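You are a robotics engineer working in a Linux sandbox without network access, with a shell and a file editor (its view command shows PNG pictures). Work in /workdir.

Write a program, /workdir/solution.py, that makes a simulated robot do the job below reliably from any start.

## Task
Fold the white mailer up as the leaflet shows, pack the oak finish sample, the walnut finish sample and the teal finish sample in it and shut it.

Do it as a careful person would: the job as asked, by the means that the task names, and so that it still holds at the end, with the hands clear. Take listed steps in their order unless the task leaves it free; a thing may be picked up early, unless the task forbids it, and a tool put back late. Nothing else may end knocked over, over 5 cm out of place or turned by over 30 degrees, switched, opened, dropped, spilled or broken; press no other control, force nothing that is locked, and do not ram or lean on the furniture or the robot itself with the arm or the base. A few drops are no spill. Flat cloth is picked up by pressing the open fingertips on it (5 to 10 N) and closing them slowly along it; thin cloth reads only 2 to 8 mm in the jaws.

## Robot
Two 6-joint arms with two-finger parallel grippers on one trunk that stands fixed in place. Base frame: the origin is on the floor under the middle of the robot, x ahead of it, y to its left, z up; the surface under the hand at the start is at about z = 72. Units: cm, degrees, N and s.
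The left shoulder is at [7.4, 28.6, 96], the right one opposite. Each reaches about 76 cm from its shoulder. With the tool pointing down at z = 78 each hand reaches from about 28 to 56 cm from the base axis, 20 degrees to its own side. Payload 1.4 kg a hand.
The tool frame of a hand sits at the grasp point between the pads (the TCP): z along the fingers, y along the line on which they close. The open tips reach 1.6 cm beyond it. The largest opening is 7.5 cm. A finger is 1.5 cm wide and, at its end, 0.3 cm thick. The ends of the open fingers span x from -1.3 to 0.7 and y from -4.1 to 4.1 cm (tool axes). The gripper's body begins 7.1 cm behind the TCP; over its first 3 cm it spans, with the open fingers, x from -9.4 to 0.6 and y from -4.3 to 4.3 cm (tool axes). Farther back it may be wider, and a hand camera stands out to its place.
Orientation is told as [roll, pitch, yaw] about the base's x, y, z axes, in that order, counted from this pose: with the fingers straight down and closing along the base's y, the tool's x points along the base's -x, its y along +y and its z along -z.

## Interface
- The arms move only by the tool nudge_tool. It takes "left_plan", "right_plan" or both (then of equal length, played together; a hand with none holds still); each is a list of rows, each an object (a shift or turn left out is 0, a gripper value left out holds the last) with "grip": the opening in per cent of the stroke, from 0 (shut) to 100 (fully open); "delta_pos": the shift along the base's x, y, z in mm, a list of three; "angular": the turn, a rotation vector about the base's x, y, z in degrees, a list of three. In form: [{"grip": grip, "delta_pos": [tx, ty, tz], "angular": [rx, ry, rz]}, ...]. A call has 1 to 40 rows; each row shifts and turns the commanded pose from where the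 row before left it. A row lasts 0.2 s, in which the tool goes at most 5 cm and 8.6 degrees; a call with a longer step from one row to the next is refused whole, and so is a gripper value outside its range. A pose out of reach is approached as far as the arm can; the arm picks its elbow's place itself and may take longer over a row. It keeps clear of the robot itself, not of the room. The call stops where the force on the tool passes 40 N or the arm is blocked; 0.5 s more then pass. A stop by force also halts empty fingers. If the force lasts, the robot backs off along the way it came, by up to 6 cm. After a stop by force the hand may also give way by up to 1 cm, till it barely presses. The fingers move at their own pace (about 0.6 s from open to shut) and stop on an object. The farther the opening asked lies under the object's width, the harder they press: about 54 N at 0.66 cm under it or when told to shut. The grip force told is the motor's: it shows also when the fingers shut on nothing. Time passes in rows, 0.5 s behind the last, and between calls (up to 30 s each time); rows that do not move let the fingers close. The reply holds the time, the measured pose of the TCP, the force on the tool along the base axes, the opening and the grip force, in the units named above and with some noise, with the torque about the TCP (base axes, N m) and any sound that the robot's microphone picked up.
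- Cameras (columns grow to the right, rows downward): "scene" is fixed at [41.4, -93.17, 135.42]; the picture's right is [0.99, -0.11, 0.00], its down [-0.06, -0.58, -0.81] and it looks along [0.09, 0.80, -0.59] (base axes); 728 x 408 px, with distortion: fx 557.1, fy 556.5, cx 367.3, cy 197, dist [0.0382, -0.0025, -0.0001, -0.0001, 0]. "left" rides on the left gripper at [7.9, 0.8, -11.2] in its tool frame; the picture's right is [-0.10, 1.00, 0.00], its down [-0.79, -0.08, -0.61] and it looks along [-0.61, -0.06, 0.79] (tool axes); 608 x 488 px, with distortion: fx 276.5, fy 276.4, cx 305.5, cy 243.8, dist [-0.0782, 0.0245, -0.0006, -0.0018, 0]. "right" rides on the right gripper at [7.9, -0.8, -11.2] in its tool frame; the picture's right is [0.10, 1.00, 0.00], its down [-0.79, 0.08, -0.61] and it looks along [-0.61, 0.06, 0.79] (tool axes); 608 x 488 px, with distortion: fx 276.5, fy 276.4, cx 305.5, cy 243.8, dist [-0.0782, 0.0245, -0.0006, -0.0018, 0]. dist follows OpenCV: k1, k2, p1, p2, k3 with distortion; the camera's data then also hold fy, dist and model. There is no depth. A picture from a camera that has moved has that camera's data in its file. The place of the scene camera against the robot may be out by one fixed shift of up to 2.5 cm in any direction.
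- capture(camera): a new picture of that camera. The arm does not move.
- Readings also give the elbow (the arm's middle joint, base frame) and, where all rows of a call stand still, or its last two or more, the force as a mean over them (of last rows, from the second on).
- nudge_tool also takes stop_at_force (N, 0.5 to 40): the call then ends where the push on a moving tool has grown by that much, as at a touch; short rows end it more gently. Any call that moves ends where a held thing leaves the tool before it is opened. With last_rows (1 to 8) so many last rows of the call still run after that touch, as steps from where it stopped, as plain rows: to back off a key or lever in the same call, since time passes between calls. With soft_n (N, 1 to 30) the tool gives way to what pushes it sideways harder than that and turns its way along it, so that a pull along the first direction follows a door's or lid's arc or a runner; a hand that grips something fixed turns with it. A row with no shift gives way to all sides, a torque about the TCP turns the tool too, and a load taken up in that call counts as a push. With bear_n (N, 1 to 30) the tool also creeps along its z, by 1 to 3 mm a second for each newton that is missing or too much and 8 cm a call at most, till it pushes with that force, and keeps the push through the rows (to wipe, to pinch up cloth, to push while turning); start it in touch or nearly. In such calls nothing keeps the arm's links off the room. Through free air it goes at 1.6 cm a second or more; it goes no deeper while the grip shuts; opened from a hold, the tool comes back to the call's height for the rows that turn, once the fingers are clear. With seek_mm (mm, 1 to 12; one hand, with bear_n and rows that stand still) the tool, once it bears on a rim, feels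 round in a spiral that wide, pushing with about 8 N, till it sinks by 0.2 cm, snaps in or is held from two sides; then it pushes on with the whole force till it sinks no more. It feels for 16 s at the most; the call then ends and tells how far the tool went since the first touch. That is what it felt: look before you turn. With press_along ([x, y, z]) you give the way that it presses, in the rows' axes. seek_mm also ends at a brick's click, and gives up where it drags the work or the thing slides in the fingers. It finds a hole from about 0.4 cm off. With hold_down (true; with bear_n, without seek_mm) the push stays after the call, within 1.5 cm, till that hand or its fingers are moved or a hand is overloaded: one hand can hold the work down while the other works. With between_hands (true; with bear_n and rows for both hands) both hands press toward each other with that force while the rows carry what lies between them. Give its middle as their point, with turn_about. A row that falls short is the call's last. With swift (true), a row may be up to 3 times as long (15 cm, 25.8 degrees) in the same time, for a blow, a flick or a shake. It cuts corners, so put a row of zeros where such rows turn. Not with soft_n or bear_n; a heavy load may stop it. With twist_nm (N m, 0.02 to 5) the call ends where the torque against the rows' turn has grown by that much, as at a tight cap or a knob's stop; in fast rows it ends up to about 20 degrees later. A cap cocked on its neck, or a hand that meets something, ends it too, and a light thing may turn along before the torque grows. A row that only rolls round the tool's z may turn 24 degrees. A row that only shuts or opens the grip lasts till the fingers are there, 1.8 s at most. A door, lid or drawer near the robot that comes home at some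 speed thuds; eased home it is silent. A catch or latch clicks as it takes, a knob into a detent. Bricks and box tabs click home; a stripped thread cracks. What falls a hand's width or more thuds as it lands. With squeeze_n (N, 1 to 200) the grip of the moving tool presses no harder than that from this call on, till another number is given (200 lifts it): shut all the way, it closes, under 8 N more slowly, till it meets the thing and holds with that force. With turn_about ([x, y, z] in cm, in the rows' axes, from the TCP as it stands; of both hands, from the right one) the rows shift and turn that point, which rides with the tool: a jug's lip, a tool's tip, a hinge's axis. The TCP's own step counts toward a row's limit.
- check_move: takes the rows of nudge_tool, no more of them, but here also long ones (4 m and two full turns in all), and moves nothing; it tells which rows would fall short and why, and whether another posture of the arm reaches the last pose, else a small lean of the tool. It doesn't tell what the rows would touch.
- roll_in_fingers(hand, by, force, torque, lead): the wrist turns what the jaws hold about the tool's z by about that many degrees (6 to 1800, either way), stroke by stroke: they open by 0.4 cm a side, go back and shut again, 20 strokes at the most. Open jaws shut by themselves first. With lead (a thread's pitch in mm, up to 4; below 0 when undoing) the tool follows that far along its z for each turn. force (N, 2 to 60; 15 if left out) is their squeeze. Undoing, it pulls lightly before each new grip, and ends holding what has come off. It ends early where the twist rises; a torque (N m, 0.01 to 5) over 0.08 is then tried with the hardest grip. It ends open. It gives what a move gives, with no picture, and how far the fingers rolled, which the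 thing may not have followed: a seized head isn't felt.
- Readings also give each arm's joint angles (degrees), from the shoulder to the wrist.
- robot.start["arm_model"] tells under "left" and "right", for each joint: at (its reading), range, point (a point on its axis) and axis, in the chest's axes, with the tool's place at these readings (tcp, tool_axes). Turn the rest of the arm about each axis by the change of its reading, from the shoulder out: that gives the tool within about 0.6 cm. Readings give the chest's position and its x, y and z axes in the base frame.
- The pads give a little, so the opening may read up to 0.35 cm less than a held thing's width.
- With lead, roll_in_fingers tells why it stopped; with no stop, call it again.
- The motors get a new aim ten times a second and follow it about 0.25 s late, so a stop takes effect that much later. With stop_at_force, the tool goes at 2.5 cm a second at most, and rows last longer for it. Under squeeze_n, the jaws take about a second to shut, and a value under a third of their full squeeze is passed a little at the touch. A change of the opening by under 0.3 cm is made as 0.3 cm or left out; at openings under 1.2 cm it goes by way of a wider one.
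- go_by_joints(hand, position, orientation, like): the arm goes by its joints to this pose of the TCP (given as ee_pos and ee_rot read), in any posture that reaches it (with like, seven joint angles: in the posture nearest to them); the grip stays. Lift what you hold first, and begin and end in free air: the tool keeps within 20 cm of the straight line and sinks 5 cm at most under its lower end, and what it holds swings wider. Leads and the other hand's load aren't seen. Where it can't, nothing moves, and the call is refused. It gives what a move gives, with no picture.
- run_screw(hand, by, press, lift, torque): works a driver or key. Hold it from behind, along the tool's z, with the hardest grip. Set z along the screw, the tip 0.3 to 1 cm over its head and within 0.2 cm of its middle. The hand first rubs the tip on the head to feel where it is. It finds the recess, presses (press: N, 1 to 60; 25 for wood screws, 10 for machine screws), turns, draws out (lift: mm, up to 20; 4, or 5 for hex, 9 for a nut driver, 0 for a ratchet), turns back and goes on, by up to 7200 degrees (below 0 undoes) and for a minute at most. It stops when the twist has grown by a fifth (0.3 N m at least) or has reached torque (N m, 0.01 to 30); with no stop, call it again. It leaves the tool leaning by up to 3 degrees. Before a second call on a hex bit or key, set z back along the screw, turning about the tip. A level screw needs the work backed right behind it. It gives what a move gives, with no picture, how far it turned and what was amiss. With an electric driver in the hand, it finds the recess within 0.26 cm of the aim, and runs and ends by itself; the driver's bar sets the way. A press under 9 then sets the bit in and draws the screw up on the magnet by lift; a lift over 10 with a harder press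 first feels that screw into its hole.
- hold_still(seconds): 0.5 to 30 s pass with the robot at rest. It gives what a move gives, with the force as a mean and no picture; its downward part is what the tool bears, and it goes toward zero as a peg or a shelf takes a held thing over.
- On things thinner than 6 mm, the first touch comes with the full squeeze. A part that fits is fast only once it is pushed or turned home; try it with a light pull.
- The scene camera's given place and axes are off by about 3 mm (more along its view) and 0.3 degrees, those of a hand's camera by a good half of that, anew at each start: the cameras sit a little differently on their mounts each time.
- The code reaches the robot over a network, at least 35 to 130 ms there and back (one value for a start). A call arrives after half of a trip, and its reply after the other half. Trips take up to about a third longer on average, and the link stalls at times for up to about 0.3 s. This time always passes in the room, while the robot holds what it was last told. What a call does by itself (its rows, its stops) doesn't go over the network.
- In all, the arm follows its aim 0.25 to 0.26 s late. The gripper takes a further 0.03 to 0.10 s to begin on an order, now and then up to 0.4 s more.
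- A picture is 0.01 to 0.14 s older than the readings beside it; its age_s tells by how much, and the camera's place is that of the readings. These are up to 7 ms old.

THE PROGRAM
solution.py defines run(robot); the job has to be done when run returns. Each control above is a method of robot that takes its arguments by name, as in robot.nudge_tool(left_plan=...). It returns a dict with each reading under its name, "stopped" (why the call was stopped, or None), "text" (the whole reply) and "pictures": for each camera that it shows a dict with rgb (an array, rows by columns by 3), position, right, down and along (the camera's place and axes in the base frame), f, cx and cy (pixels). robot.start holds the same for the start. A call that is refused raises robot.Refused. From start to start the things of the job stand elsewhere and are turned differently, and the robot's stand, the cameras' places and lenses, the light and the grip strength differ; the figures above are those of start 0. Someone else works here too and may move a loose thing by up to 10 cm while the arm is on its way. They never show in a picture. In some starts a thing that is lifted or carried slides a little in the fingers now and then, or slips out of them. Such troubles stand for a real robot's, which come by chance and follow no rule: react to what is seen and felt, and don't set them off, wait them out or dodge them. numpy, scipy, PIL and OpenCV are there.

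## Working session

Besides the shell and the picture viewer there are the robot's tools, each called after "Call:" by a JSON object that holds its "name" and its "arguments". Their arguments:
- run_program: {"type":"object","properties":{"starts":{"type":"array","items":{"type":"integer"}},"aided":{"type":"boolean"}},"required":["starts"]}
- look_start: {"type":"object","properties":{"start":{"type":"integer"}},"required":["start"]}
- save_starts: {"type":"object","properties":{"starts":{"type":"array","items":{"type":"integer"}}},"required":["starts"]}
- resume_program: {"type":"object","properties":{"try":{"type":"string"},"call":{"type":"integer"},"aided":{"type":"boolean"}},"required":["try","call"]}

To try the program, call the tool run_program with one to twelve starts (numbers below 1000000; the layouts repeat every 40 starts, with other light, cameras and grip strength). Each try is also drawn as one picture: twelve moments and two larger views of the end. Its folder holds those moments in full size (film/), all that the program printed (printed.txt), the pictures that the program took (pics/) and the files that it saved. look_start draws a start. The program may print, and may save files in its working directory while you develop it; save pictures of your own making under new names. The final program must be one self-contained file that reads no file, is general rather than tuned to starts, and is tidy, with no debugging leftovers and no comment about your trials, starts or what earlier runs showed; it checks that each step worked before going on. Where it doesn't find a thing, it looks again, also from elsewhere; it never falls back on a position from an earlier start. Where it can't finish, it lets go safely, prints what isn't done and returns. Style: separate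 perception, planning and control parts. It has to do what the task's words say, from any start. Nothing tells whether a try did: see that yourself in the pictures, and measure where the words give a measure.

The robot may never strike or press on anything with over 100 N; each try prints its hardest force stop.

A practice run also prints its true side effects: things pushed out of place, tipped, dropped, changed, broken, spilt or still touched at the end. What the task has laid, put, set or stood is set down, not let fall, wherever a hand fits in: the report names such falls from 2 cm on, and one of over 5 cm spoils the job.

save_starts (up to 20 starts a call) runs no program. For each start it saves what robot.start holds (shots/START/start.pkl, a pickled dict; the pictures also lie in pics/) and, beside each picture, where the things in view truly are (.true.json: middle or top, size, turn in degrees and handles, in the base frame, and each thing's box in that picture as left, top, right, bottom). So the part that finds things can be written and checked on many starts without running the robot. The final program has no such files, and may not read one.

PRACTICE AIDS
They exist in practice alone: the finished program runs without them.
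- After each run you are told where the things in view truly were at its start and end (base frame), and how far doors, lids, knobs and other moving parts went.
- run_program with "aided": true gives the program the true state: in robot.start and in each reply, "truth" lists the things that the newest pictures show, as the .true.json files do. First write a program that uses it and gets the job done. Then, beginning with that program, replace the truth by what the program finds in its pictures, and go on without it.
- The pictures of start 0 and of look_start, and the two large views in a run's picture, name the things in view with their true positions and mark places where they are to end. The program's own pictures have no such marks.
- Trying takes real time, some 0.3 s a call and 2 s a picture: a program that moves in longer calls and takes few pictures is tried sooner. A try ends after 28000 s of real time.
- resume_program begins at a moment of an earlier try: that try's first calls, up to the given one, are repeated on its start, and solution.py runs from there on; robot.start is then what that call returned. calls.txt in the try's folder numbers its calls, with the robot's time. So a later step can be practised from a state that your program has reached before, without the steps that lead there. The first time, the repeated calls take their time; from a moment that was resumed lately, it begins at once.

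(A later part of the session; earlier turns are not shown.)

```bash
            return tip_at(arc.point(a, 7.2, 0.4), leaning(ramp(a, (60, 140), (55, 25)), 5, -90))

        stop = tip_at(vec(-6.2, 0, 0.7), leaning(50, 170, 90))
        hands.move({RIGHT: [stop.shifted((-5, 0, 4)), stop.shifted((-2.3, 0, 0.3))]})
        hands.move({RIGHT: stop}, step=1.5)
        hold = hands.aimed(LEFT).pressing(0)
        hands.move({LEFT: [hold, hold.shifted((1, 0, 3)), hold.shifted((3, 0, 12))]}, step=2.5)
        hands.move({LEFT: [tip_at(vec(8, 0, 24), tilted(-80, 15, 22)), tip_at(vec(21, 0, 24), tilted(-80, 25, 25)),
                           tip_at(vec(20, 0, 14), tilted(-82, 42, 15)), tip_at(vec(14, 0, 7.5), leaning(55, 5, -90))]},
                   step=4.5)
        hands.swing(LEFT, arc, 58, 148, push, (2.5, 5), 16)
        hands.dwell(20)
        hands.move({LEFT: [push(a) for a in range(140, 65, -10)] + [tip_at(vec(13, 0, 8), leaning(45, 5, -90))]},
                   step=2.5)
        hands.move({RIGHT: [stop.shifted((-3, 0, 1.3)), self.front_view()]}, step=2.5, wait=1)
        self.folded({"back wall": 81}, 0.8, 3)
        self.see(RIGHT, loose={"back wall": 8, "front wall": 3, "lid": 2})
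        self.require("back wall", 72)

    # ---- holding and carrying

    def hold_front_wall(self):
        """The left hand takes the front wall, turns the mailer to face the robot and holds it down."""
        hands, lean = self.hands, self.tracker.angles["front wall"] - 90
        hands.move({RIGHT: tip_at(vec(32, -24, 94), tilted(), 7.5)}, frame=WORLD)
        hands.move({LEFT: [tip_at(vec(16, 0, 26), tilted(-80, 20, 25)), tip_at(vec(-2, 0, 26), tilted(-85, 0, 25)),
                           tip_at(vec(-7, 8, 17), tilted(-90, -6, 22), 5)]})
        upright = tip_at(vec(-5.65, 5, 3.7), tilted(-90, 0, 25))
        grip = upright.moved(about(front_wall_arc(5).centre, rot(Y, lean)))
        hands.move({LEFT: [grip.drawn_back(5).opened(5), grip.opened(5)]}, step=2.5)
        hands.move({LEFT: grip}, wait=3, squeeze_n=25)
        self.holder = LEFT
        points = np.vstack([footprint(self.tracker.angles), block((-2, 2), [-26.5], [0])])
        site = best_site(vec(39.5, 11), lambda xy: room(points, [(*xy, h) for h in (0, 15, 30)], self.samples.values()))
        self.carry(LEFT, upright, np.r_[site, 0])
        hands.move({LEFT: upright.moved(about(front_wall_arc(5).centre, rot(Y, 3))).pressing(-12 * Z)}, step=1)
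        self.folded({"front wall": 88, "back wall": 78}, 1, 4)
        self.see(RIGHT, [overview(RIGHT)], loose={"back wall": 6, "front wall": 3, "lid": 2})

    def carry(self, s, grip, end):
        """Slides the mailer to another place by a wall that the hand holds."""
        start = self.tracker.place
        places = [start + (end - start) * vec(min(1, 1.5 * t), min(1, 1.5 * t), t) for t in np.linspace(0, 1, 13)]
        self.hands.move({s: [grip.pressing(-1.5 * Z).moved(on_table(place)) for place in places]},
                        step=1.5, turn=5, wait=2, frame=WORLD)
        self.tracker.expect(end, 0.5, 2)

    def let_go(self, s, rise=5):
        """Takes the load off a hand that holds a wall, opens it and lifts it off."""
        hands = self.hands
        here = hands.stance(s)
        hands.move({s: here}, step=1, turn=3, wait=1)
        hands.move({s: here.opened(3)}, wait=2, squeeze_n=200)
        hands.move({s: here.opened(3).shifted(rise * Z)}, step=2.5)
        if self.holder == s:
            self.holder = None

    # ---- side walls

    def fold_ear(self, s, end):
        """Swings an ear in beyond square; `end` is 1 for the back wall's, -1 for the front wall's."""
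        hands, back = self.hands, end > 0
        name = f"{NAME[s]} {'back' if back else 'front'} ear"
        wall = self.tracker.angles["back wall" if back else "front wall"]
        arc = Arc(vec(end * (5.65 + 2.5 * cos_sin(wall)[0]), s * 9.49, 0), s * Y, -end * X)

        def push(a, behind=0.8):
            if back:
                attitude = leaning(57, s * ramp(a, (0, 45, 90, 140), (85, 92, 112, 128)), -s * 90)
                return tip_at(arc.point(a, 4, behind) + ramp(a, (30, 100), (1.5, 3.1)) * Z, attitude)
            return tip_at(arc.point(a, 4, behind) + 2.8 * Z, tilted(-s * 75, -10, s * 37))

        start = push(0, 2.2)
        hands.move({s: [start.shifted((-2, s * 6, 6)), start.shifted((0, s * 4.5, 1.5)), start]})
        hands.swing(s, arc, 0, 143 if back else 150, push, (1.2, 3), 25, behind=0.8)
        hands.dwell(4)
        hands.move({s: [push(a, 0.9)._replace(pose=pose(push(max(a, 90)).pose[:3, :3])) for a in ()]
                    + [tip_at(arc.point(a, 4, 0.9) + 3.1 * Z, push(max(a, 90)).pose[:3, :3]) for a in (125, 100, 75, 60)]
                    + [tip_at(vec(0, s * 18, 9), push(90).pose[:3, :3])]}, step=2.5)
        self.folded({name: 80})

    def fold_ears(self, s):
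        for end in (1, -1):
            self.fold_ear(s, end)
        if s == RIGHT:
            self.right_back_wall()
        ears = [f"{NAME[s]} {end} ear" for end in ("front", "back")]
        self.see(s, [overview(s)], loose={ears[0]: 10, ears[1]: 10, "back wall": 5, "lid": 2, f"{NAME[s]} wing": 3})
        for ear in ears:
            self.require(ear, 65)

    def right_back_wall(self):
        """Pushes the back wall, which the ear's swing has tipped back, upright by the lid's wing."""
        def wing(a, y=11.3):
            return tip_at(back_wall_arc(-y).point(a, 10.4, 1.1), leaning(48, -103, 90))

        self.hands.move({RIGHT: [tip_at(vec(3, -19, 11), leaning(48, -103, 90)), wing(52, 18), wing(52)]})
        self.hands.move({RIGHT: [wing(a) for a in (64, 75, 86, 100)]}, step=2, wait=2)
        self.hands.move({RIGHT: [wing(76), wing(76, 18), tip_at(vec(0, -20, 13), tilted(0, 0, -35))]}, step=2.5)
        self.folded({"back wall": 82, "right wing": 2})

    def roll_side_wall(self, s):
        """Raises the side flap, rolls it over the ears and pinches it down inside."""
        hands, out = self.hands, s * Y
        arc, crown = Arc(vec(0, s * 9.83, 0.15), out, Z), Arc(vec(0, s * 9.5, 6.65), Z, -out)
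        held = hands.aimed(-s)
        raised = held.moved(about(-9.83 * out, rot(X, s * 12))).pressing(-2 * Z)
        low = tilted(0, 0, s * 42)

        def under(a):
            attitude = tilted(0, -ramp(a, (30, 90), (0, 26)), s * ramp(a, (8, 50, 90), (42, 48, 30)))
            return tip_at(arc.point(a, ramp(a, (8, 60), (11.2, 10.8)), 0.4), attitude)

        hands.move({s: [tip_at(vec(0, s * 26, 9), tilted(0, 0, s * 38)), tip_at(vec(0, s * 25.5, 3), low)]})
        hands.move({-s: [held.pressing(-2 * Z), raised], s: tip_at(vec(0, s * 25.5, 0.8), low)}, step=1.5, turn=3, wait=1)
        hands.move({s: tip_at(vec(0, s * 21, 0.8), low)}, step=2)
        hands.move({-s: [held.pressing(-2 * Z), held]}, step=1.2, turn=3, wait=1)
        hands.move({s: [under(a) for a in range(10, 91, 10)]}, step=2.5)
        for a, opening, force in ((20, 3, 2), (45, 5, 3), (70, 6.5, 3), (95, 6.5, 3)):
            target = tip_at(crown.point(a, 4.3, 0.4), tilted(0, -32, s * ramp(a, (0, 80), (30, 0))), opening, -out)
            hands.move({s: target.pressing(force * crown.normal(a))}, step=1.5)
        for y, z, opening, force in ((5.6, 5, 5.5, 3), (6.5, 3.6, 4.2, 2), (7.8, 2.8, 2.6, 1)):
            hands.move({s: tip_at(vec(0.3, s * y, z), tilted(0, -33, 0), opening, -out).pressing(-force * Z)}, step=1)
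        pinch = tip_at(vec(0.5, s * 9.4, 1.7), tilted(0, -33, 0))
        hands.move({s: pinch.shifted(-0.7 * out).opened(3.2)}, step=1, wait=1)
        hands.move({s: pinch}, step=1, wait=5, squeeze_n=200)
        hands.move({s: [pinch.opened(1.5)] * 3 + [palm(s, 1.5, 8.3)]}, step=1, turn=4, wait=1)
        self.folded({f"{NAME[s]} {name}": angle for name, angle in (
            ("outer wall", 90), ("wall top", 70), ("inner wall", 108), ("front ear", 90), ("back ear", 90))})

    def press_home(self, s):
        """Presses on the side wall's top till its tabs click into the base."""
        hands = self.hands
        for force in (8, 15, 21, 26):
            hands.move({s: palm(s, 0).pressing(-force * Z)}, step=0.7, turn=3, wait=3, squeeze_n=4)
            if "click" in hands.heard:
                hands.move({s: palm(s, 0).pressing(-max(force, 16) * Z)}, step=0.7, turn=3, wait=2)
                hands.move({s: palm(s, 0).pressing(-4 * Z)}, step=1, turn=3, wait=1)
                self.folded({f"{NAME[s]} wall top": 86, f"{NAME[s]} inner wall": 94, "front wall": 90, "back wall": 90})
                return
        raise Trouble(f"the {NAME[s]} wall does not click home")

    def lock_right_wall(self):
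        """The wall's top only goes down while the front and the back wall both stand square.
        A light pinch keeps the front wall so, which frees the left hand for the back wall."""
        hands = self.hands
        self.roll_side_wall(RIGHT)
        hands.move({LEFT: hands.aimed(LEFT).moved(about(front_wall_arc(5).centre, rot(Y, 4)))}, step=1, turn=3, wait=1)
        hands.move({RIGHT: palm(RIGHT, 0).pressing(-6 * Z)}, step=0.7, turn=3, wait=5, squeeze_n=8)
        if "click" not in hands.heard:
            self.let_go(LEFT)
            attitude = leaning(56, 84, -90)

            def behind(x, y=7.3):
                return tip_at(vec(x, y, 8.5), attitude)

            hands.move({LEFT: [tip_at(vec(-5, 14, 13), tilted(-50, 0, 35)), behind(2, 20), behind(9, 18), behind(9)]})
            hands.move({LEFT: [behind(7.2), behind(6.4).pressing(-3.5 * X)]}, step=0.8, wait=2)
            try:
                self.press_home(RIGHT)
            finally:
                hands.move({LEFT: [behind(9), behind(9, 18), behind(1, 21).shifted(4 * Z)]}, step=2.5)
        self.see(LEFT, [overview(LEFT)], loose={"back wall": 3, "front wall": 3, "lid": 2, "left wing": 3})

    def hold_right_wall(self):
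        """The right hand takes the mailer by the locked wall to where both arms reach it well."""
        hands = self.hands
        grip = hands.stance(RIGHT).opened(0)
        hands.move({RIGHT: grip}, step=1, turn=3, wait=3, squeeze_n=30)
        self.holder = RIGHT
        points = np.vstack([footprint(self.tracker.angles), block((-6, 6), [-12], [0])])
        site = best_site(vec(42, 11), lambda xy: room(points, [(*xy, 0)], self.samples.values()))
        self.carry(RIGHT, grip, np.r_[site, 0])
        hands.move({RIGHT: grip.pressing(-12 * Z)}, step=0.8, turn=3, wait=1)
        self.folded({}, 1, 3)
        self.see(LEFT, [overview(LEFT)], loose={"lid": 2, "left wing": 3})

    def lock_left_wall(self):
        hands = self.hands
        poke = tip_at(vec(2.5, 13, 12.3), leaning(42, 125, -90))
        hands.move({LEFT: [poke.shifted((-3, 3, 2)), poke]})
        hands.move({LEFT: poke.shifted(3.2 * X).pressing(1.5 * X)}, step=1.5, wait=1)
        hands.move({LEFT: [poke, poke.shifted((-2, 6, 0))]}, step=2)
        self.roll_side_wall(LEFT)
        self.press_home(LEFT)
        self.let_go(LEFT)
        self.see(LEFT, [overview(LEFT)], loose={"lid": 2, "left wing": 3})

    # ---- lid flaps

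    def fold_wing(self, s):
        hands = self.hands

        def push(a, force=0, behind=0.5):
            arc = Arc(vec(ramp(a, (0, 25, 70, 110), (5.65, 5.0, 5.1, 5.9)), s * 8.75, 12.4), s * Y, -X)
            point = arc.point(a, ramp(a, (0, 30, 110, 140), (3.8, 4.6, 4.6, 4.2)), behind)
            attitude = level_hand(s, ramp(a, (0, 45, 90, 165), (15, 35, 30, 60)))
            return tip_at(point, attitude).pressing(force * arc.normal(a))

        start = push(0, behind=2.4)
        hands.move({s: [start.shifted((-6, s * 7.5, 1)), start.shifted((0, s * 4.5, 0)), start]})
        hands.move({s: [push(a, 2.3) for a in (*range(0, 151, 15), 160)]}, step=1)
        hands.dwell(8)
        hands.move({s: [push(a, behind=1) for a in (150, 125, 100, 75)] + [push(70).shifted((-2, s * 5, 2))]}, step=2.5)
        self.folded({f"{NAME[s]} wing": 88})
        self.see(s, [overview(s)], loose={"lid": 3, f"{NAME[s]} wing": 10})
        self.require(f"{NAME[s]} wing", 78)

    def hold_left_wall(self):
        hands = self.hands
        grip = tip_at(vec(-1.7, 9.4, 5.2), tilted(0, -54, 0))
        hands.move({LEFT: [grip.shifted(shift).opened(3.5) for shift in ((-4, 4, 9), (-1.5, 0, 5), (0, 0, 0))]}, step=2.5)
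        hands.move({LEFT: grip}, wait=4, squeeze_n=30)
        hands.move({LEFT: grip.pressing(-10 * Z)}, step=1, turn=3, wait=1)
        self.holder = LEFT
        self.folded({})
        self.see(RIGHT, [overview(RIGHT)], loose={"lid": 2})

    def fold_tuck(self):
        """The jaws turn the tuck flap square; the upper finger then pushes it on, as it springs back."""
        hands, arc = self.hands, Arc(vec(5.65, -3.5, 17.65), Z, -X)

        def fork(a):
            c, s = cos_sin(ramp(a, (0, 50), (56, 42)))
            z = s * Y - c * arc.along(a)
            x = -c * Y - s * arc.along(a)
            return np.c_[x, np.cross(z, x), z]

        def grip(a, opening=0):
            return tip_at(arc.point(a, 3.9), fork(a), opening)

        def push(a, opening=2.4):
            return tip_at(arc.point(a, 4.1, 0.15) + 0.6 * X, fork(78), opening, Z)

        hands.move({RIGHT: [tip_at(vec(0, -18, 22), fork(10), 4), grip(0, 4).drawn_back(7), grip(0, 4)]}, step=2.5)
        hands.move({RIGHT: grip(0)}, wait=4, squeeze_n=20)
        hands.move({RIGHT: [grip(a) for a in range(10, 81, 10)]}, turn=5, wait=2)
        hands.move({RIGHT: [push(82, 0.8).pressing(3 * arc.normal(82)), push(84).pressing(5 * arc.normal(84))]},
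                   step=0.6, wait=1, squeeze_n=200)
        angle, force = 82, 5.5
        for _ in range(12):
            goal = min(angle + 15, 160)
            hands.move({RIGHT: push(goal).pressing(force * arc.normal((angle + goal) / 2))}, step=0.8, wait=1)
            finger = apply(hands.tool(RIGHT), apply(inverse(push(goal).pose), push(goal).point))
            reached, radius = arc.polar(finger - 0.6 * X)
            if reached >= 152 or force >= 11 and reached < angle + 2:
                break
            angle, force = reached, np.clip(force + 2 * np.radians(goal - reached) * radius, 0, 11)
        hands.dwell(8)
        hands.move({RIGHT: [push(a) for a in (130, 105, 85)] + [push(85).drawn_back(6)]}, step=1.5)
        self.folded({"tuck": 82})
        self.see(RIGHT, [[tip_at(vec(-5, -14, 18), tilted(20, -15, -35), 4), overview(RIGHT)]], loose={"lid": 3, "tuck": 10})
        self.require("tuck", 68)

    # ---- samples

    def pack(self, name):
        hands = self.hands
        for height in (BOARD, 0, BOARD, 0):
            if self.pick(name, height):
                break
        else:
            raise Trouble(f"the {name} sample could not be picked up")
        level = CARD + len(self.packed) * SAMPLE[2]
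        down = tip_at(vec(0.6, -1, level + 0.55), tilted(0, -35, 0))
        over = down._replace(pose=down.pose.copy()).shifted((8.9 - level) * Z - 0.8 * X)
        beside = tip_at(vec(-2, -17, 9.5), tilted(30, -27, -12))
        hands.move({RIGHT: [beside, over, down.shifted(1.2 * Z)]})
        if hands.opening(RIGHT) < 4:
            raise Trouble(f"the {name} sample slipped out of the fingers")
        hands.move({RIGHT: down.pressing(-2 * Z)}, step=0.7, wait=1)
        hands.move({RIGHT: down.opened(6.8)}, wait=3)
        hands.move({RIGHT: [over.opened(6.8), beside.opened(7.5)]})
        self.packed.append(name)
        self.folded({}, 0.2, 1)

    def pick(self, name, height):
        """Takes a sample that lies `height` over the table by its long sides."""
        hands = self.hands
        for _ in range(3):
            x, y, heading = self.samples[name]
            heading = wrap(heading - 65, 180) + 65
            site = on_table((x, y, heading)) @ pose(p=height * Z)
            grip = tip_at(vec(0, 0, 0.55), tilted(0, -35, 0), 7.4)
            hands.move({RIGHT: tip_at(vec(-2.5, 0, 9), tilted(0, -25, 0), 7.5)}, wait=1, frame=site)
            hands.settle(RIGHT)
            plane = pose(p=(x, y, TABLE + height + SAMPLE[2]))
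            place = self.eyes.samples(RIGHT, plane, 16).get(name)
            if place is None:
                self.find_samples([name])
                continue
            self.samples[name] = place + (x, y, 0)
            if np.linalg.norm(place[:2]) < 2.5:
                break
        x, y, heading = self.samples[name]
        site = on_table((x, y, wrap(heading - 65, 180) + 65)) @ pose(p=height * Z)
        hands.move({RIGHT: grip.shifted(3 * Z)}, frame=site)
        hands.move({RIGHT: grip}, step=1.5, wait=1, frame=site)
        hands.move({RIGHT: grip.opened(0)}, wait=4, frame=site, squeeze_n=30)
        hands.move({RIGHT: grip.opened(0).shifted(3 * Z)}, step=1.5, wait=1, frame=site)
        if abs(hands.opening(RIGHT) - SAMPLE[1]) < 0.6:
            return True
        hands.move({RIGHT: grip.shifted(6 * Z)}, frame=site, squeeze_n=200)
        return False

    def ready_to_pack(self):
        self.let_go(RIGHT)
        self.hands.move({RIGHT: tip_at(vec(-2, -18, 12), tilted(30, -25, -10), 7.5)})
        self.folded({})
        self.see(LEFT, [overview(LEFT).shifted((0, 5, 0))], loose={"lid": 2})

    # ---- shutting

    def shut_lid(self):
        """The left hand draws the lid down by its fold while the right guides the tuck flap in."""
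        hands, arc = self.hands, Arc(vec(5.65, 0, 6.65), Z, -X)
        flat, slant = level_hand(LEFT, 35, 52), leaning(55, -116, -95)
        lower = -np.sign(flat[2, 1])

        def lid(a, push=2, bear=0):
            hook = spot_at(vec(0.65, 0.8 * lower, -0.6), arc.point(a, 11.15) + Y, flat)
            top = spot_at(vec(0.3, 0.25 * lower, 1.6), arc.point(a, 9.2, 0.15), flat)
            shift = ramp(a, (46, 58), (0, 1)) * (top.pose - hook.pose)[:3, 3]
            return hook.shifted(shift).pressing(push * arc.normal(a) - bear * arc.along(a))

        def tuck(a, fold, force, radius=4.4, behind=0.15):
            flap = Arc(arc.point(a, 11) - 1.5 * Y, arc.along(a), arc.normal(a))
            return tip_at(flap.point(fold, radius, behind), slant).pressing(force * flap.normal(fold))

        def front(x, z):
            return tip_at(vec(x, -1.5, z), slant)

        hands.move({RIGHT: [tip_at(vec(-6, -12, 16), leaning(45, -120, 150)), tip_at(vec(-7, -10, 12), leaning(55, -116, -150)),
                            tip_at(vec(-8, -8, 9), slant)]}, squeeze_n=200)
        self.let_go(LEFT)
        hands.move({LEFT: [tip_at(vec(-3, 14, 15), level_hand(LEFT, 45, 50)), lid(0, 0).shifted((-4, 6, 5)),
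                           lid(0, 0).shifted(2.5 * Z)], RIGHT: [front(-8, 7), front(-7.5, 4), front(-6.2, 3.7)]})
        hands.move({LEFT: lid(0, 0, 2)}, step=1, wait=1)
        hands.move({LEFT: [lid(a, 2, ramp(a, (15, 45), (2, 0.5))) for a in range(5, 46, 5)]}, step=1)
        hands.move({RIGHT: [front(-8.5, 5), front(-9, 10.5)], LEFT: [lid(45, 1.5), lid(47, 1.5)]}, step=1.5)
        hands.move({RIGHT: [tuck(47, 80, 0, behind=2.2), tuck(47, 80, 1), tuck(47, 92, 3.5)]}, step=1, wait=1)
        hands.move({RIGHT: [tuck(47, 104, 5), tuck(47, 118, 6)]}, step=1, wait=1)
        for a, fold in ((53, 118), (59, 114), (65, 108)):
            hands.move({LEFT: lid(a, 3), RIGHT: tuck(a, fold, 5, ramp(a, (47, 65), (4.4, 3.7)))}, step=1, wait=1)
        hands.move({RIGHT: [tuck(65, 100, 0, 3.4, 1), front(-9, 10), front(-11, 11).shifted(-4 * Y)]}, step=1.5)
        hands.move({LEFT: [lid(a) for a in (72, 78, 84, 90)]}, step=1, wait=1)
        for force in (6, 12):
            hands.move({LEFT: lid(90, force)}, step=0.7, wait=2)
        hands.dwell(3)
        hands.move({LEFT: [lid(90, 0), lid(90, 0).shifted((0, 3, 9))]}, step=1.5)
        hands.move({RIGHT: [tip_at(vec(-8, -12, 16), leaning(45, -116, -150)), overview(RIGHT)], LEFT: overview(LEFT)}, wait=1)
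        self.folded({"lid": 90, "tuck": 90}, 0.6, 3)
        self.see(LEFT, loose={"lid": 5})
        self.require("lid", 85)

    def steps(self):
        return [("find the mailer and the samples", self.survey),
                ("turn the blank", self.turn_blank),
                ("stand the back wall up", self.stand_back_wall),
                ("fold the front wall", self.fold_front_wall),
                ("fold the back wall", self.fold_back_wall),
                ("turn the mailer", self.hold_front_wall),
                ("fold the right ears", lambda: self.fold_ears(RIGHT)),
                ("lock the right wall", self.lock_right_wall),
                ("move the mailer", self.hold_right_wall),
                ("fold the left ears", lambda: self.fold_ears(LEFT)),
                ("lock the left wall", self.lock_left_wall),
                ("fold the left wing", lambda: self.fold_wing(LEFT)),
                ("free the right hand", self.ready_to_pack),
                *[(f"pack the {name} sample", lambda name=name: self.pack(name)) for name in SAMPLES],
                ("hold the mailer", self.hold_left_wall),
                ("fold the right wing", lambda: self.fold_wing(RIGHT)),
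                ("fold the tuck flap", self.fold_tuck),
                ("shut the lid", self.shut_lid)]


E
cat > g_run.py <<'E'
def run(robot):
    job = Job(robot)
    steps = job.steps()
    for i, (_, step) in enumerate(steps):
        try:
            step()
        except Trouble as trouble:
            print(f"Stopped, as {trouble}. Not done: {', '.join(text for text, _ in steps[i:])}.")
            return
    print("The mailer is folded, packed and shut.")
E
cd ..; cat > dev.py <<'E'


# ================= development harness (not part of the final program)
import base64, inspect, pickle, time, traceback, zlib
np.set_printoptions(precision=1, suppress=True, linewidth=200)
_final_run = run


class Spy:
    def __init__(s, robot):
        s._r = robot; s.start = robot.start; s.Refused = robot.Refused; s.calls = 0; s.now = {}; s.T = {}; s.t = robot.start.get('t', 0)
        s.note(robot.start); s.shown = {}
    def note(s, r):
        s.t = r.get('t', s.t); s.now = {t['name']: t for t in r.get('truth', [])}; s.T.update(s.now)
    def __getattr__(s, k):
        def f(**kw):
            r = getattr(s._r, k)(**kw); s.calls += 1; s.note(r); s.last = r; return r
        return f
    def angles(s):
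        o = {}
        for n, t in s.now.items():
            if 'now' in t: o[n.replace('white mailer ', '').replace('lid wing', 'wing').replace('tuck flap', 'tuck')] = t['now']
        return o
    def changes(s):
        o = []
        for n, a in sorted(s.angles().items()):
            if abs(a - s.shown.get(n, 0)) >= 1.5: s.shown[n] = a; o.append('%s=%.0f' % (short(n), a))
        return ' '.join(o)
    def place(s):
        m = s.now.get('white mailer')
        if not m: return None
        a = m['yaw']; v = [wrap(np.degrees(np.arctan2(t['axis'][1], t['axis'][0])) - a, 90) for t in s.now.values() if 'axis' in t and abs(t['axis'][2]) < .03]
        v = [x for x in v if abs(x) < .7]
        return np.r_[m['centre'][:2], wrap(a + 90 + (np.mean(v) if v else 0))]


def short(n): return n if ' ' not in n else ''.join(w[0] for w in n.split())
def log(*a): print(' '.join(' '.join(str(x) for x in a).split()).replace('[ ', '[').replace(' ]', ']'), file=open('log.txt', 'a'))
def caller():
    for f in inspect.stack(0)[2:]:
        if isinstance(f.frame.f_locals.get('self'), Job) or f.function.startswith('x_'): return '%s:%d' % (f.function[:12], f.lineno)
def planar(T): return np.r_[T[:2, 3], np.degrees(np.arctan2(T[1, 0], T[0, 0]))]


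def run(robot):
    spy = Spy(robot); job = Job(spy); H, E = job.hands, job.eyes; D = dict(G=None, pics=[], ck=[]); first = 0; t0 = time.process_time()
    def true_place():
        p = spy.place()
        return None if p is None or D['G'] is None else planar(D['G'] @ on_table(p))
    def box_error():
        p = true_place()
        if p is None: return ''
        e = planar(inverse(H.frame) @ on_table(p)); t = spy.now['white mailer']['tilt']
        return ('B%s' % e if np.hypot(e[0], e[1]) > .25 or abs(e[2]) > 1 else '') + (' tilt%d' % t if t > 1 else '')
    move = H.move
    def logged_move(paths, *a, **kw):
        try: move(paths, *a, **kw)
        finally:
            o = []
            for s in paths:
                e = H.frame[:3, :3].T @ (H.tip(s, WORLD) - apply(H.target[s].pose, TIP))
                o.append('%s%s%s o%.1f' % (NAME[s][0].upper(), H.tip(s), ' e%s' % e if np.linalg.norm(e) > .35 else '', H.opening(s)))
            x = {l for l in H.heard.split('\n') if any(k in l for k in ('heard', 'short by', 'stopped', 'left the')) and not l.startswith(('stops so', 'stopped: None'))}
            log('%.1f' % spy.t, caller(), *o, spy.changes(), box_error(), *[l[:150] for l in x])
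    H.move = logged_move
    picture = E.picture
    def logged_picture(s):
        tr = job.tracker; o = picture(s); p = spy.last['pictures'].get(NAME[s])
        if p: D['pics'].append(dict(s=s, pic=dict(p, rgb=None), png=cv2.imencode('.png', np.asarray(p['rgb']))[1], joints=o[1], state=tr.state.copy(), cov=tr.covariance.copy(), angles=dict(tr.angles), truth=dict(spy.now), true_place=true_place(),
                               true_angles=dict(spy.shown, **spy.angles()), tools={h: (H.tool(h, WORLD), H.opening(h)) for h in NAME}, where=caller(), t=spy.t))
        return o
    E.picture = logged_picture
    look = E.look
    def logged_look(s, loose=None, *a, **kw):
        if FAKE: return True
        fit = look(s, loose, *a, **kw); tr = job.tracker; A = spy.angles(); D['pics'][-1].update(loose=loose, args=(a, kw))
        log('  LOOK', len(D['pics']) - 1, NAME[s], 'share %.2f score %d' % (fit.share(), fit.score) if fit else 'FAILED', tr.place, box_error(),
            *['%s %.0f/%s' % (short(n), tr.angles[n], '%.0f' % A[n] if n in A else '?') for n in dict.fromkeys([*(loose or ()), *[n for n in A if abs(A[n] - tr.angles[n]) > 8]])])
        if CHEAT and true_place() is not None:
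            tr.angles.update(A); e = true_place() - tr.place
            if np.hypot(e[0], e[1]) > .6 or abs(wrap(e[2])) > 2.5: log('  CHEAT'); tr.state[:3] += np.r_[e[:2], wrap(e[2])]
            return fit or True
        return fit
    E.look = logged_look
    samples = E.samples
    def logged_samples(s, plane, span):
        o = samples(s, plane, span); D['pics'][-1].update(plane=plane, span=span); log('  SAMPLES', len(D['pics']) - 1, *['%s%s' % (k[0], v) for k, v in o.items()]); return o
    if not FAKE: E.samples = logged_samples
    def state(): return dict(tr=job.tracker.__dict__ | dict(arms=0), hands={k: v for k, v in H.__dict__.items() if k in ('command', 'grip', 'unsure')}, target={s: tuple(t) for s, t in H.target.items()},
                             job={k: v for k, v in job.__dict__.items() if k not in ('tracker', 'hands', 'eyes')}, G=D['G'], calls=spy.calls, shown=spy.shown, reply={k: v for k, v in H.reply.items() if k not in ('pictures', 'truth', 'arm_model')}, model=MODEL or {k: robot.start[k] for k in ('arm_model', 'chest position')})
    if RESUME:
        st = RESUME; job.tracker.__dict__.update(st['tr'] | dict(arms=job.tracker.arms)); H.__dict__.update(st['hands']); H.target = {s: Target(*t) for s, t in st['target'].items()}
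        job.__dict__.update(st['job']); D['G'] = st['G']; spy.calls = st['calls']; spy.shown = st['shown']; first = st['step']; H.reply = st['reply']
    steps = job.steps(); count = [0]
    def wrapped(i, text, step):
        def f():
            if i == 1 and D['G'] is None and spy.place() is not None: D['G'] = H.frame @ inverse(on_table(spy.place()))
            if not any(c['step'] == i for c in D['ck']): D['ck'].append(pickle.loads(pickle.dumps(dict(state(), step=i))))
            log('==', i, text, 'call', spy.calls)
            if i >= LAST: raise KeyboardInterrupt
            try: step()
            except Trouble as e: log('!! TROUBLE', e); raise
        return f
    job.steps = lambda: [(text, wrapped(i, text, step)) for i, (text, step) in enumerate(steps)][first:]
    real = Job; globals()['Job'] = type('J', (), dict(__new__=lambda c, r: job)); globals()['caller'].__globals__['Job0'] = real
    try:
        if FAKE: robot.attach(job, globals())
        if EXPERIMENT: EXPERIMENT(job, spy)
        else: _final_run(robot)
    except KeyboardInterrupt: pass
    except Exception: log(traceback.format_exc()); print(traceback.format_exc()[-900:])
    finally:
        log('END t %.0f cpu %.0f' % (spy.t, time.process_time() - t0), *['%s=%.0f' % (short(n), a) for n, a in spy.shown.items()])
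        pickle.dump(D['pics'], open('pics.pkl', 'wb')); pickle.dump(D['ck'], open('ck.pkl', 'wb'))


def caller():
    f = inspect.currentframe().f_back.f_back
    while f:
        if type(f.f_locals.get('self')).__name__ == 'Job' and f.f_code.co_name not in ('see', '<lambda>') or f.f_code.co_name.startswith('x_'): return '%s:%d' % (f.f_code.co_name[:12], f.f_lineno)
        f = f.f_back


FAKE = False; CHEAT = False; RESUME = None; MODEL = None; LAST = 99; EXPERIMENT = None
E
cat > build.py <<'E'
"""build.py [final] [cheat] [last=N] [resume=RUN_START:STEP] [x=file]"""
import sys,glob,pickle,base64,zlib
A=dict((a.split('=')+[1])[:2] for a in sys.argv[1:])
s=''.join(open(f).read() for f in sorted(glob.glob('/workdir/src/[a-z]_*.py')))
if 'final' not in A:
    s+=open('/workdir/dev.py').read()
    if 'cheat' in A: s+='CHEAT = True\n'
    if 'last' in A: s+=f"LAST = {A['last']}\n"
    if 'x' in A: s+=open('/workdir/'+A['x']+'.py').read()
    if 'resume' in A:
        r,k=A['resume'].split(':');r=r.split('_');d=glob.glob(f'/workdir/runs/{int(r[0]):03d}_start'+(r[1] if len(r)>1 else '*'))[0]
        ck=[c for c in pickle.load(open(d+'/ck.pkl','rb')) if c['step']==int(k)][0]
        s+="RESUME = pickle.loads(zlib.decompress(base64.b64decode(%r)))\nMODEL = RESUME['model']\n"%base64.b64encode(zlib.compress(pickle.dumps(ck)))
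        s+='''def _init(self, start):
    self.arms = {s: Arm(MODEL['arm_model'][name], np.array(MODEL['chest position'], float)) for s, name in NAME.items()}
    self.__dict__.update(RESUME['tr'] | dict(arms=self.arms))
Tracker.__init__ = _init
_hinit = Hands.__init__
def _hands(self, robot, tracker):
    robot.start = dict(robot.start, **RESUME['reply']); _hinit(self, robot, tracker)
Hands.__init__ = _hands
'''
        print('resume',d.split('/')[-1],'call',ck['calls'])
open('/workdir/solution.py','w').write(s);compile(s,'s','exec')
E
cat > off.py <<'E'
"""offline check: off.py START [-v] [seed]"""
import sys,pickle,numpy as np,os,glob
sys.path.insert(0,'/workdir/tmp')
import model as M; from geo import truth,start,mframe
from scipy.spatial.transform import Rotation as Rot
PLAT=dict(p=M.box((-20,15),(-36,36),(79,85.3)))
VERB='-v' in sys.argv;CARDS='-c' in sys.argv
class Fake:
    class Refused(Exception): pass
    def __init__(s,n,seed):
        st=start(n);s.start=st;s.T=truth(n);s.t=0;s.seed=seed;s.out=[];s.hist=[]
        s.P={h:M.H(M.rmat(st[h+'_ee_rot']),st[h+'_ee_pos']) for h in M.KIN}; s.q={h:np.delete(st[h+'_joint angles'],2) for h in M.KIN}; s.o={h:7.5 for h in M.KIN}
    def attach(s,job,g):
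        s.job=job;s.g=g;tr=job.tracker;c,a=mframe(s.T);p=np.r_[c,g['wrap'](np.degrees(a)+90)]
        if s.seed: tr.state[3:]+=np.random.default_rng(s.seed).normal(size=36)*np.tile(g['Arm'].SPREAD,2)
        ex=tr.expect
        def expect(*a): ex(*a);tr.state[:3]=p;tr.expect=ex
        tr.expect=expect
        def samples(h,plane,span):
            return {k:np.r_[np.array(s.T[k+' finish sample']['centre'][:2])-plane[:2,3],s.T[k+' finish sample']['yaw']] for k in g['SAMPLES']}
        job.eyes.samples=samples
        aim=g['Arm'].aim;s.miss=0
        def aim0(arm,goal,force,point,joints,error):
            c,j=aim(arm,goal,force*0,point,joints,error);T=arm.true_tool(j+arm.sag(j),error)
            s.miss=max(s.miss,np.linalg.norm((T-goal)[:3,3])+.2*np.linalg.norm(g['turn_vector'](T[:3,:3]@goal[:3,:3].T)));return c,j
        g['Arm'].aim=aim0
    def reply(s):
        r=dict(t=round(s.t,1),stopped=None,text='',pictures={})
        for h in M.KIN:
            r.update({h+'_ee_pos':s.P[h][:3,3].copy(),h+'_ee_rot':Rot.from_matrix(s.P[h][:3,:3]@M.R0).as_euler('xyz',degrees=True),h+'_opening':s.o[h],h+'_joint angles':np.insert(s.q[h],2,0)})
        w=s.g['caller']() or ''
        if w.startswith(('pick','pack')): r['right_opening']=max(5.2,s.o['right'])
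        if w.startswith('press_home'): r['text']='click'
        return r
    def hold_still(s,seconds): s.t+=seconds;return s.reply()
    def nudge_tool(s,left_plan=None,right_plan=None,**kw):
        pl={h:p for h,p in (('left',left_plan),('right',right_plan)) if p}; n=len(next(iter(pl.values()))); s.t+=0.2*n+0.6;g=s.g;tr=s.job.tracker
        cl=(99,'','');pc=(99,'');err=0;low=(99,'');lim={h:99 for h in pl};cards={};S_={'left':1,'right':-1}
        PP=g['panel_poses'](tr.angles);ob={k:M.ap(g['on_table'](tr.place)@PP[k],[[x,y,z] for x,y in P.outline for z in(0,.3)]) for k,P in g['PANELS'].items()}
        ob.update({k:M.ap(g['on_table'](v),M.box((-4,4),(-2.6,2.6),(0,3))) for k,v in s.job.samples.items() if k not in s.job.packed})
        for i in range(n):
            for h,p in pl.items():
                r=p[i];T=s.P[h];T[:3,3]+=np.array(r.get('delta_pos',[0,0,0]))/10;T[:3,:3]=Rot.from_rotvec(r.get('angular',[0,0,0]),degrees=True).as_matrix()@T[:3,:3]
                if 'grip' in r: s.o[h]=r['grip']*0.075
                s.q[h],e=M.KIN[h].ik(T,s.q[h]);err=max(err,e);lim[h]=min(lim[h],np.abs(s.q[h][:,None]-M.KIN[h].lim).min())
            if i%2==0 or i==n-1:
                S={h:M.arm_shapes(h,s.q[h],s.o[h]) for h in M.KIN}
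                cl=min(cl,M.clearance(S['left'],S['right'],skip=()))
                for h in pl:
                    pc=min(pc,M.clearance({k:v for k,v in S[h].items() if k not in('upper','elbow')},PLAT,skip=())[:2])
                    pc=min(pc,(min(v[:,0].min() for k,v in S[h].items() if k in('cam','rod','motor','m5','rail'))-11,'x11'))
                    arm=tr.arms[S_[h]];Tt=arm.true_tool(s.q[h]+arm.sag(s.q[h]),tr.error(S_[h]));hs={k:M.ap(Tt,v) for k,v in M.hand_shapes(s.o[h]).items()}
                    low=min(low,min((v[:,2].min()-72,k) for k,v in hs.items() if k not in('f1','f2')))
                    if CARDS:
                        for k,v in ob.items():
                            d=M.clearance(hs,{k:v},skip=())
                            if d[0]<.6: key=h[0]+'.'+(k if ' ' not in k else ''.join(w[0] for w in k.split()))+('' if d[1] in('f1','f2') else ':'+d[1]);cards[key]=min(cards.get(key,9),d[0])
        bad=err>0.1 or s.miss>.3 or cl[0]<2.5 or pc[0]<2 or low[0]<0.5
        if bad or VERB or cards: print('!!' if bad else '  ',g['caller'](),*(['ik%.1f'%err]*bool(err>.1)+['miss%.1f'%s.miss]*bool(s.miss>.3)+['arms %.1f %s %s'%cl]*(cl[0]<4)+['plat %.1f %s'%pc]*bool(pc[0]<3)+['low %.1f %s'%low]*bool(low[0]<1)),*['%s%s'%(k,'' if d<.05 else '~%.1f'%d) for k,d in cards.items()],*[f'{h[0]}{np.round(s.q[h]).astype(int)}' for h in pl if bad or VERB],np.round(tr.place) if bad else '')
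        s.miss=0
        return s.reply()
if __name__=='__main__':
    a=[int(x) for x in sys.argv[1:] if x[0]!='-'];os.chdir('/tmp');open('log.txt','w')
    src=''.join(open(f).read() for f in sorted(glob.glob('/workdir/src/[a-z]_*.py')))+open('/workdir/dev.py').read()+'FAKE=True\n'
    f=Fake(a[0],a[1] if len(a)>1 else 0);g={};exec(compile(src,'/workdir/solution.py','exec'),g);g['run'](f);print('time',round(f.t))
E
python build.py cheat; time python off.py 21
```

```text
Traceback (most recent call last):
  File "/workdir/solution.py", line 1540, in run
    else: _final_run(robot)
          ~~~~~~~~~~^^^^^^^
  File "/workdir/solution.py", line 1427, in run
    step()
    ~~~~^^
  File "/workdir/solution.py", line 1529, in f
    if not any(c['step'] == i for c in D['ck']): D['ck'].append(pickle.loads(pickle.dumps(dict(state(), step=i))))
                                                                             ~~~~~~~~~~~~^^^^^^^^^^^^^^^^^^^^^^^
AttributeError: Can't get local object 'Fake.attach.<locals>.expect'

time 0
real	0m0.447s
user	0m0.487s
sys	0m0.082s
```

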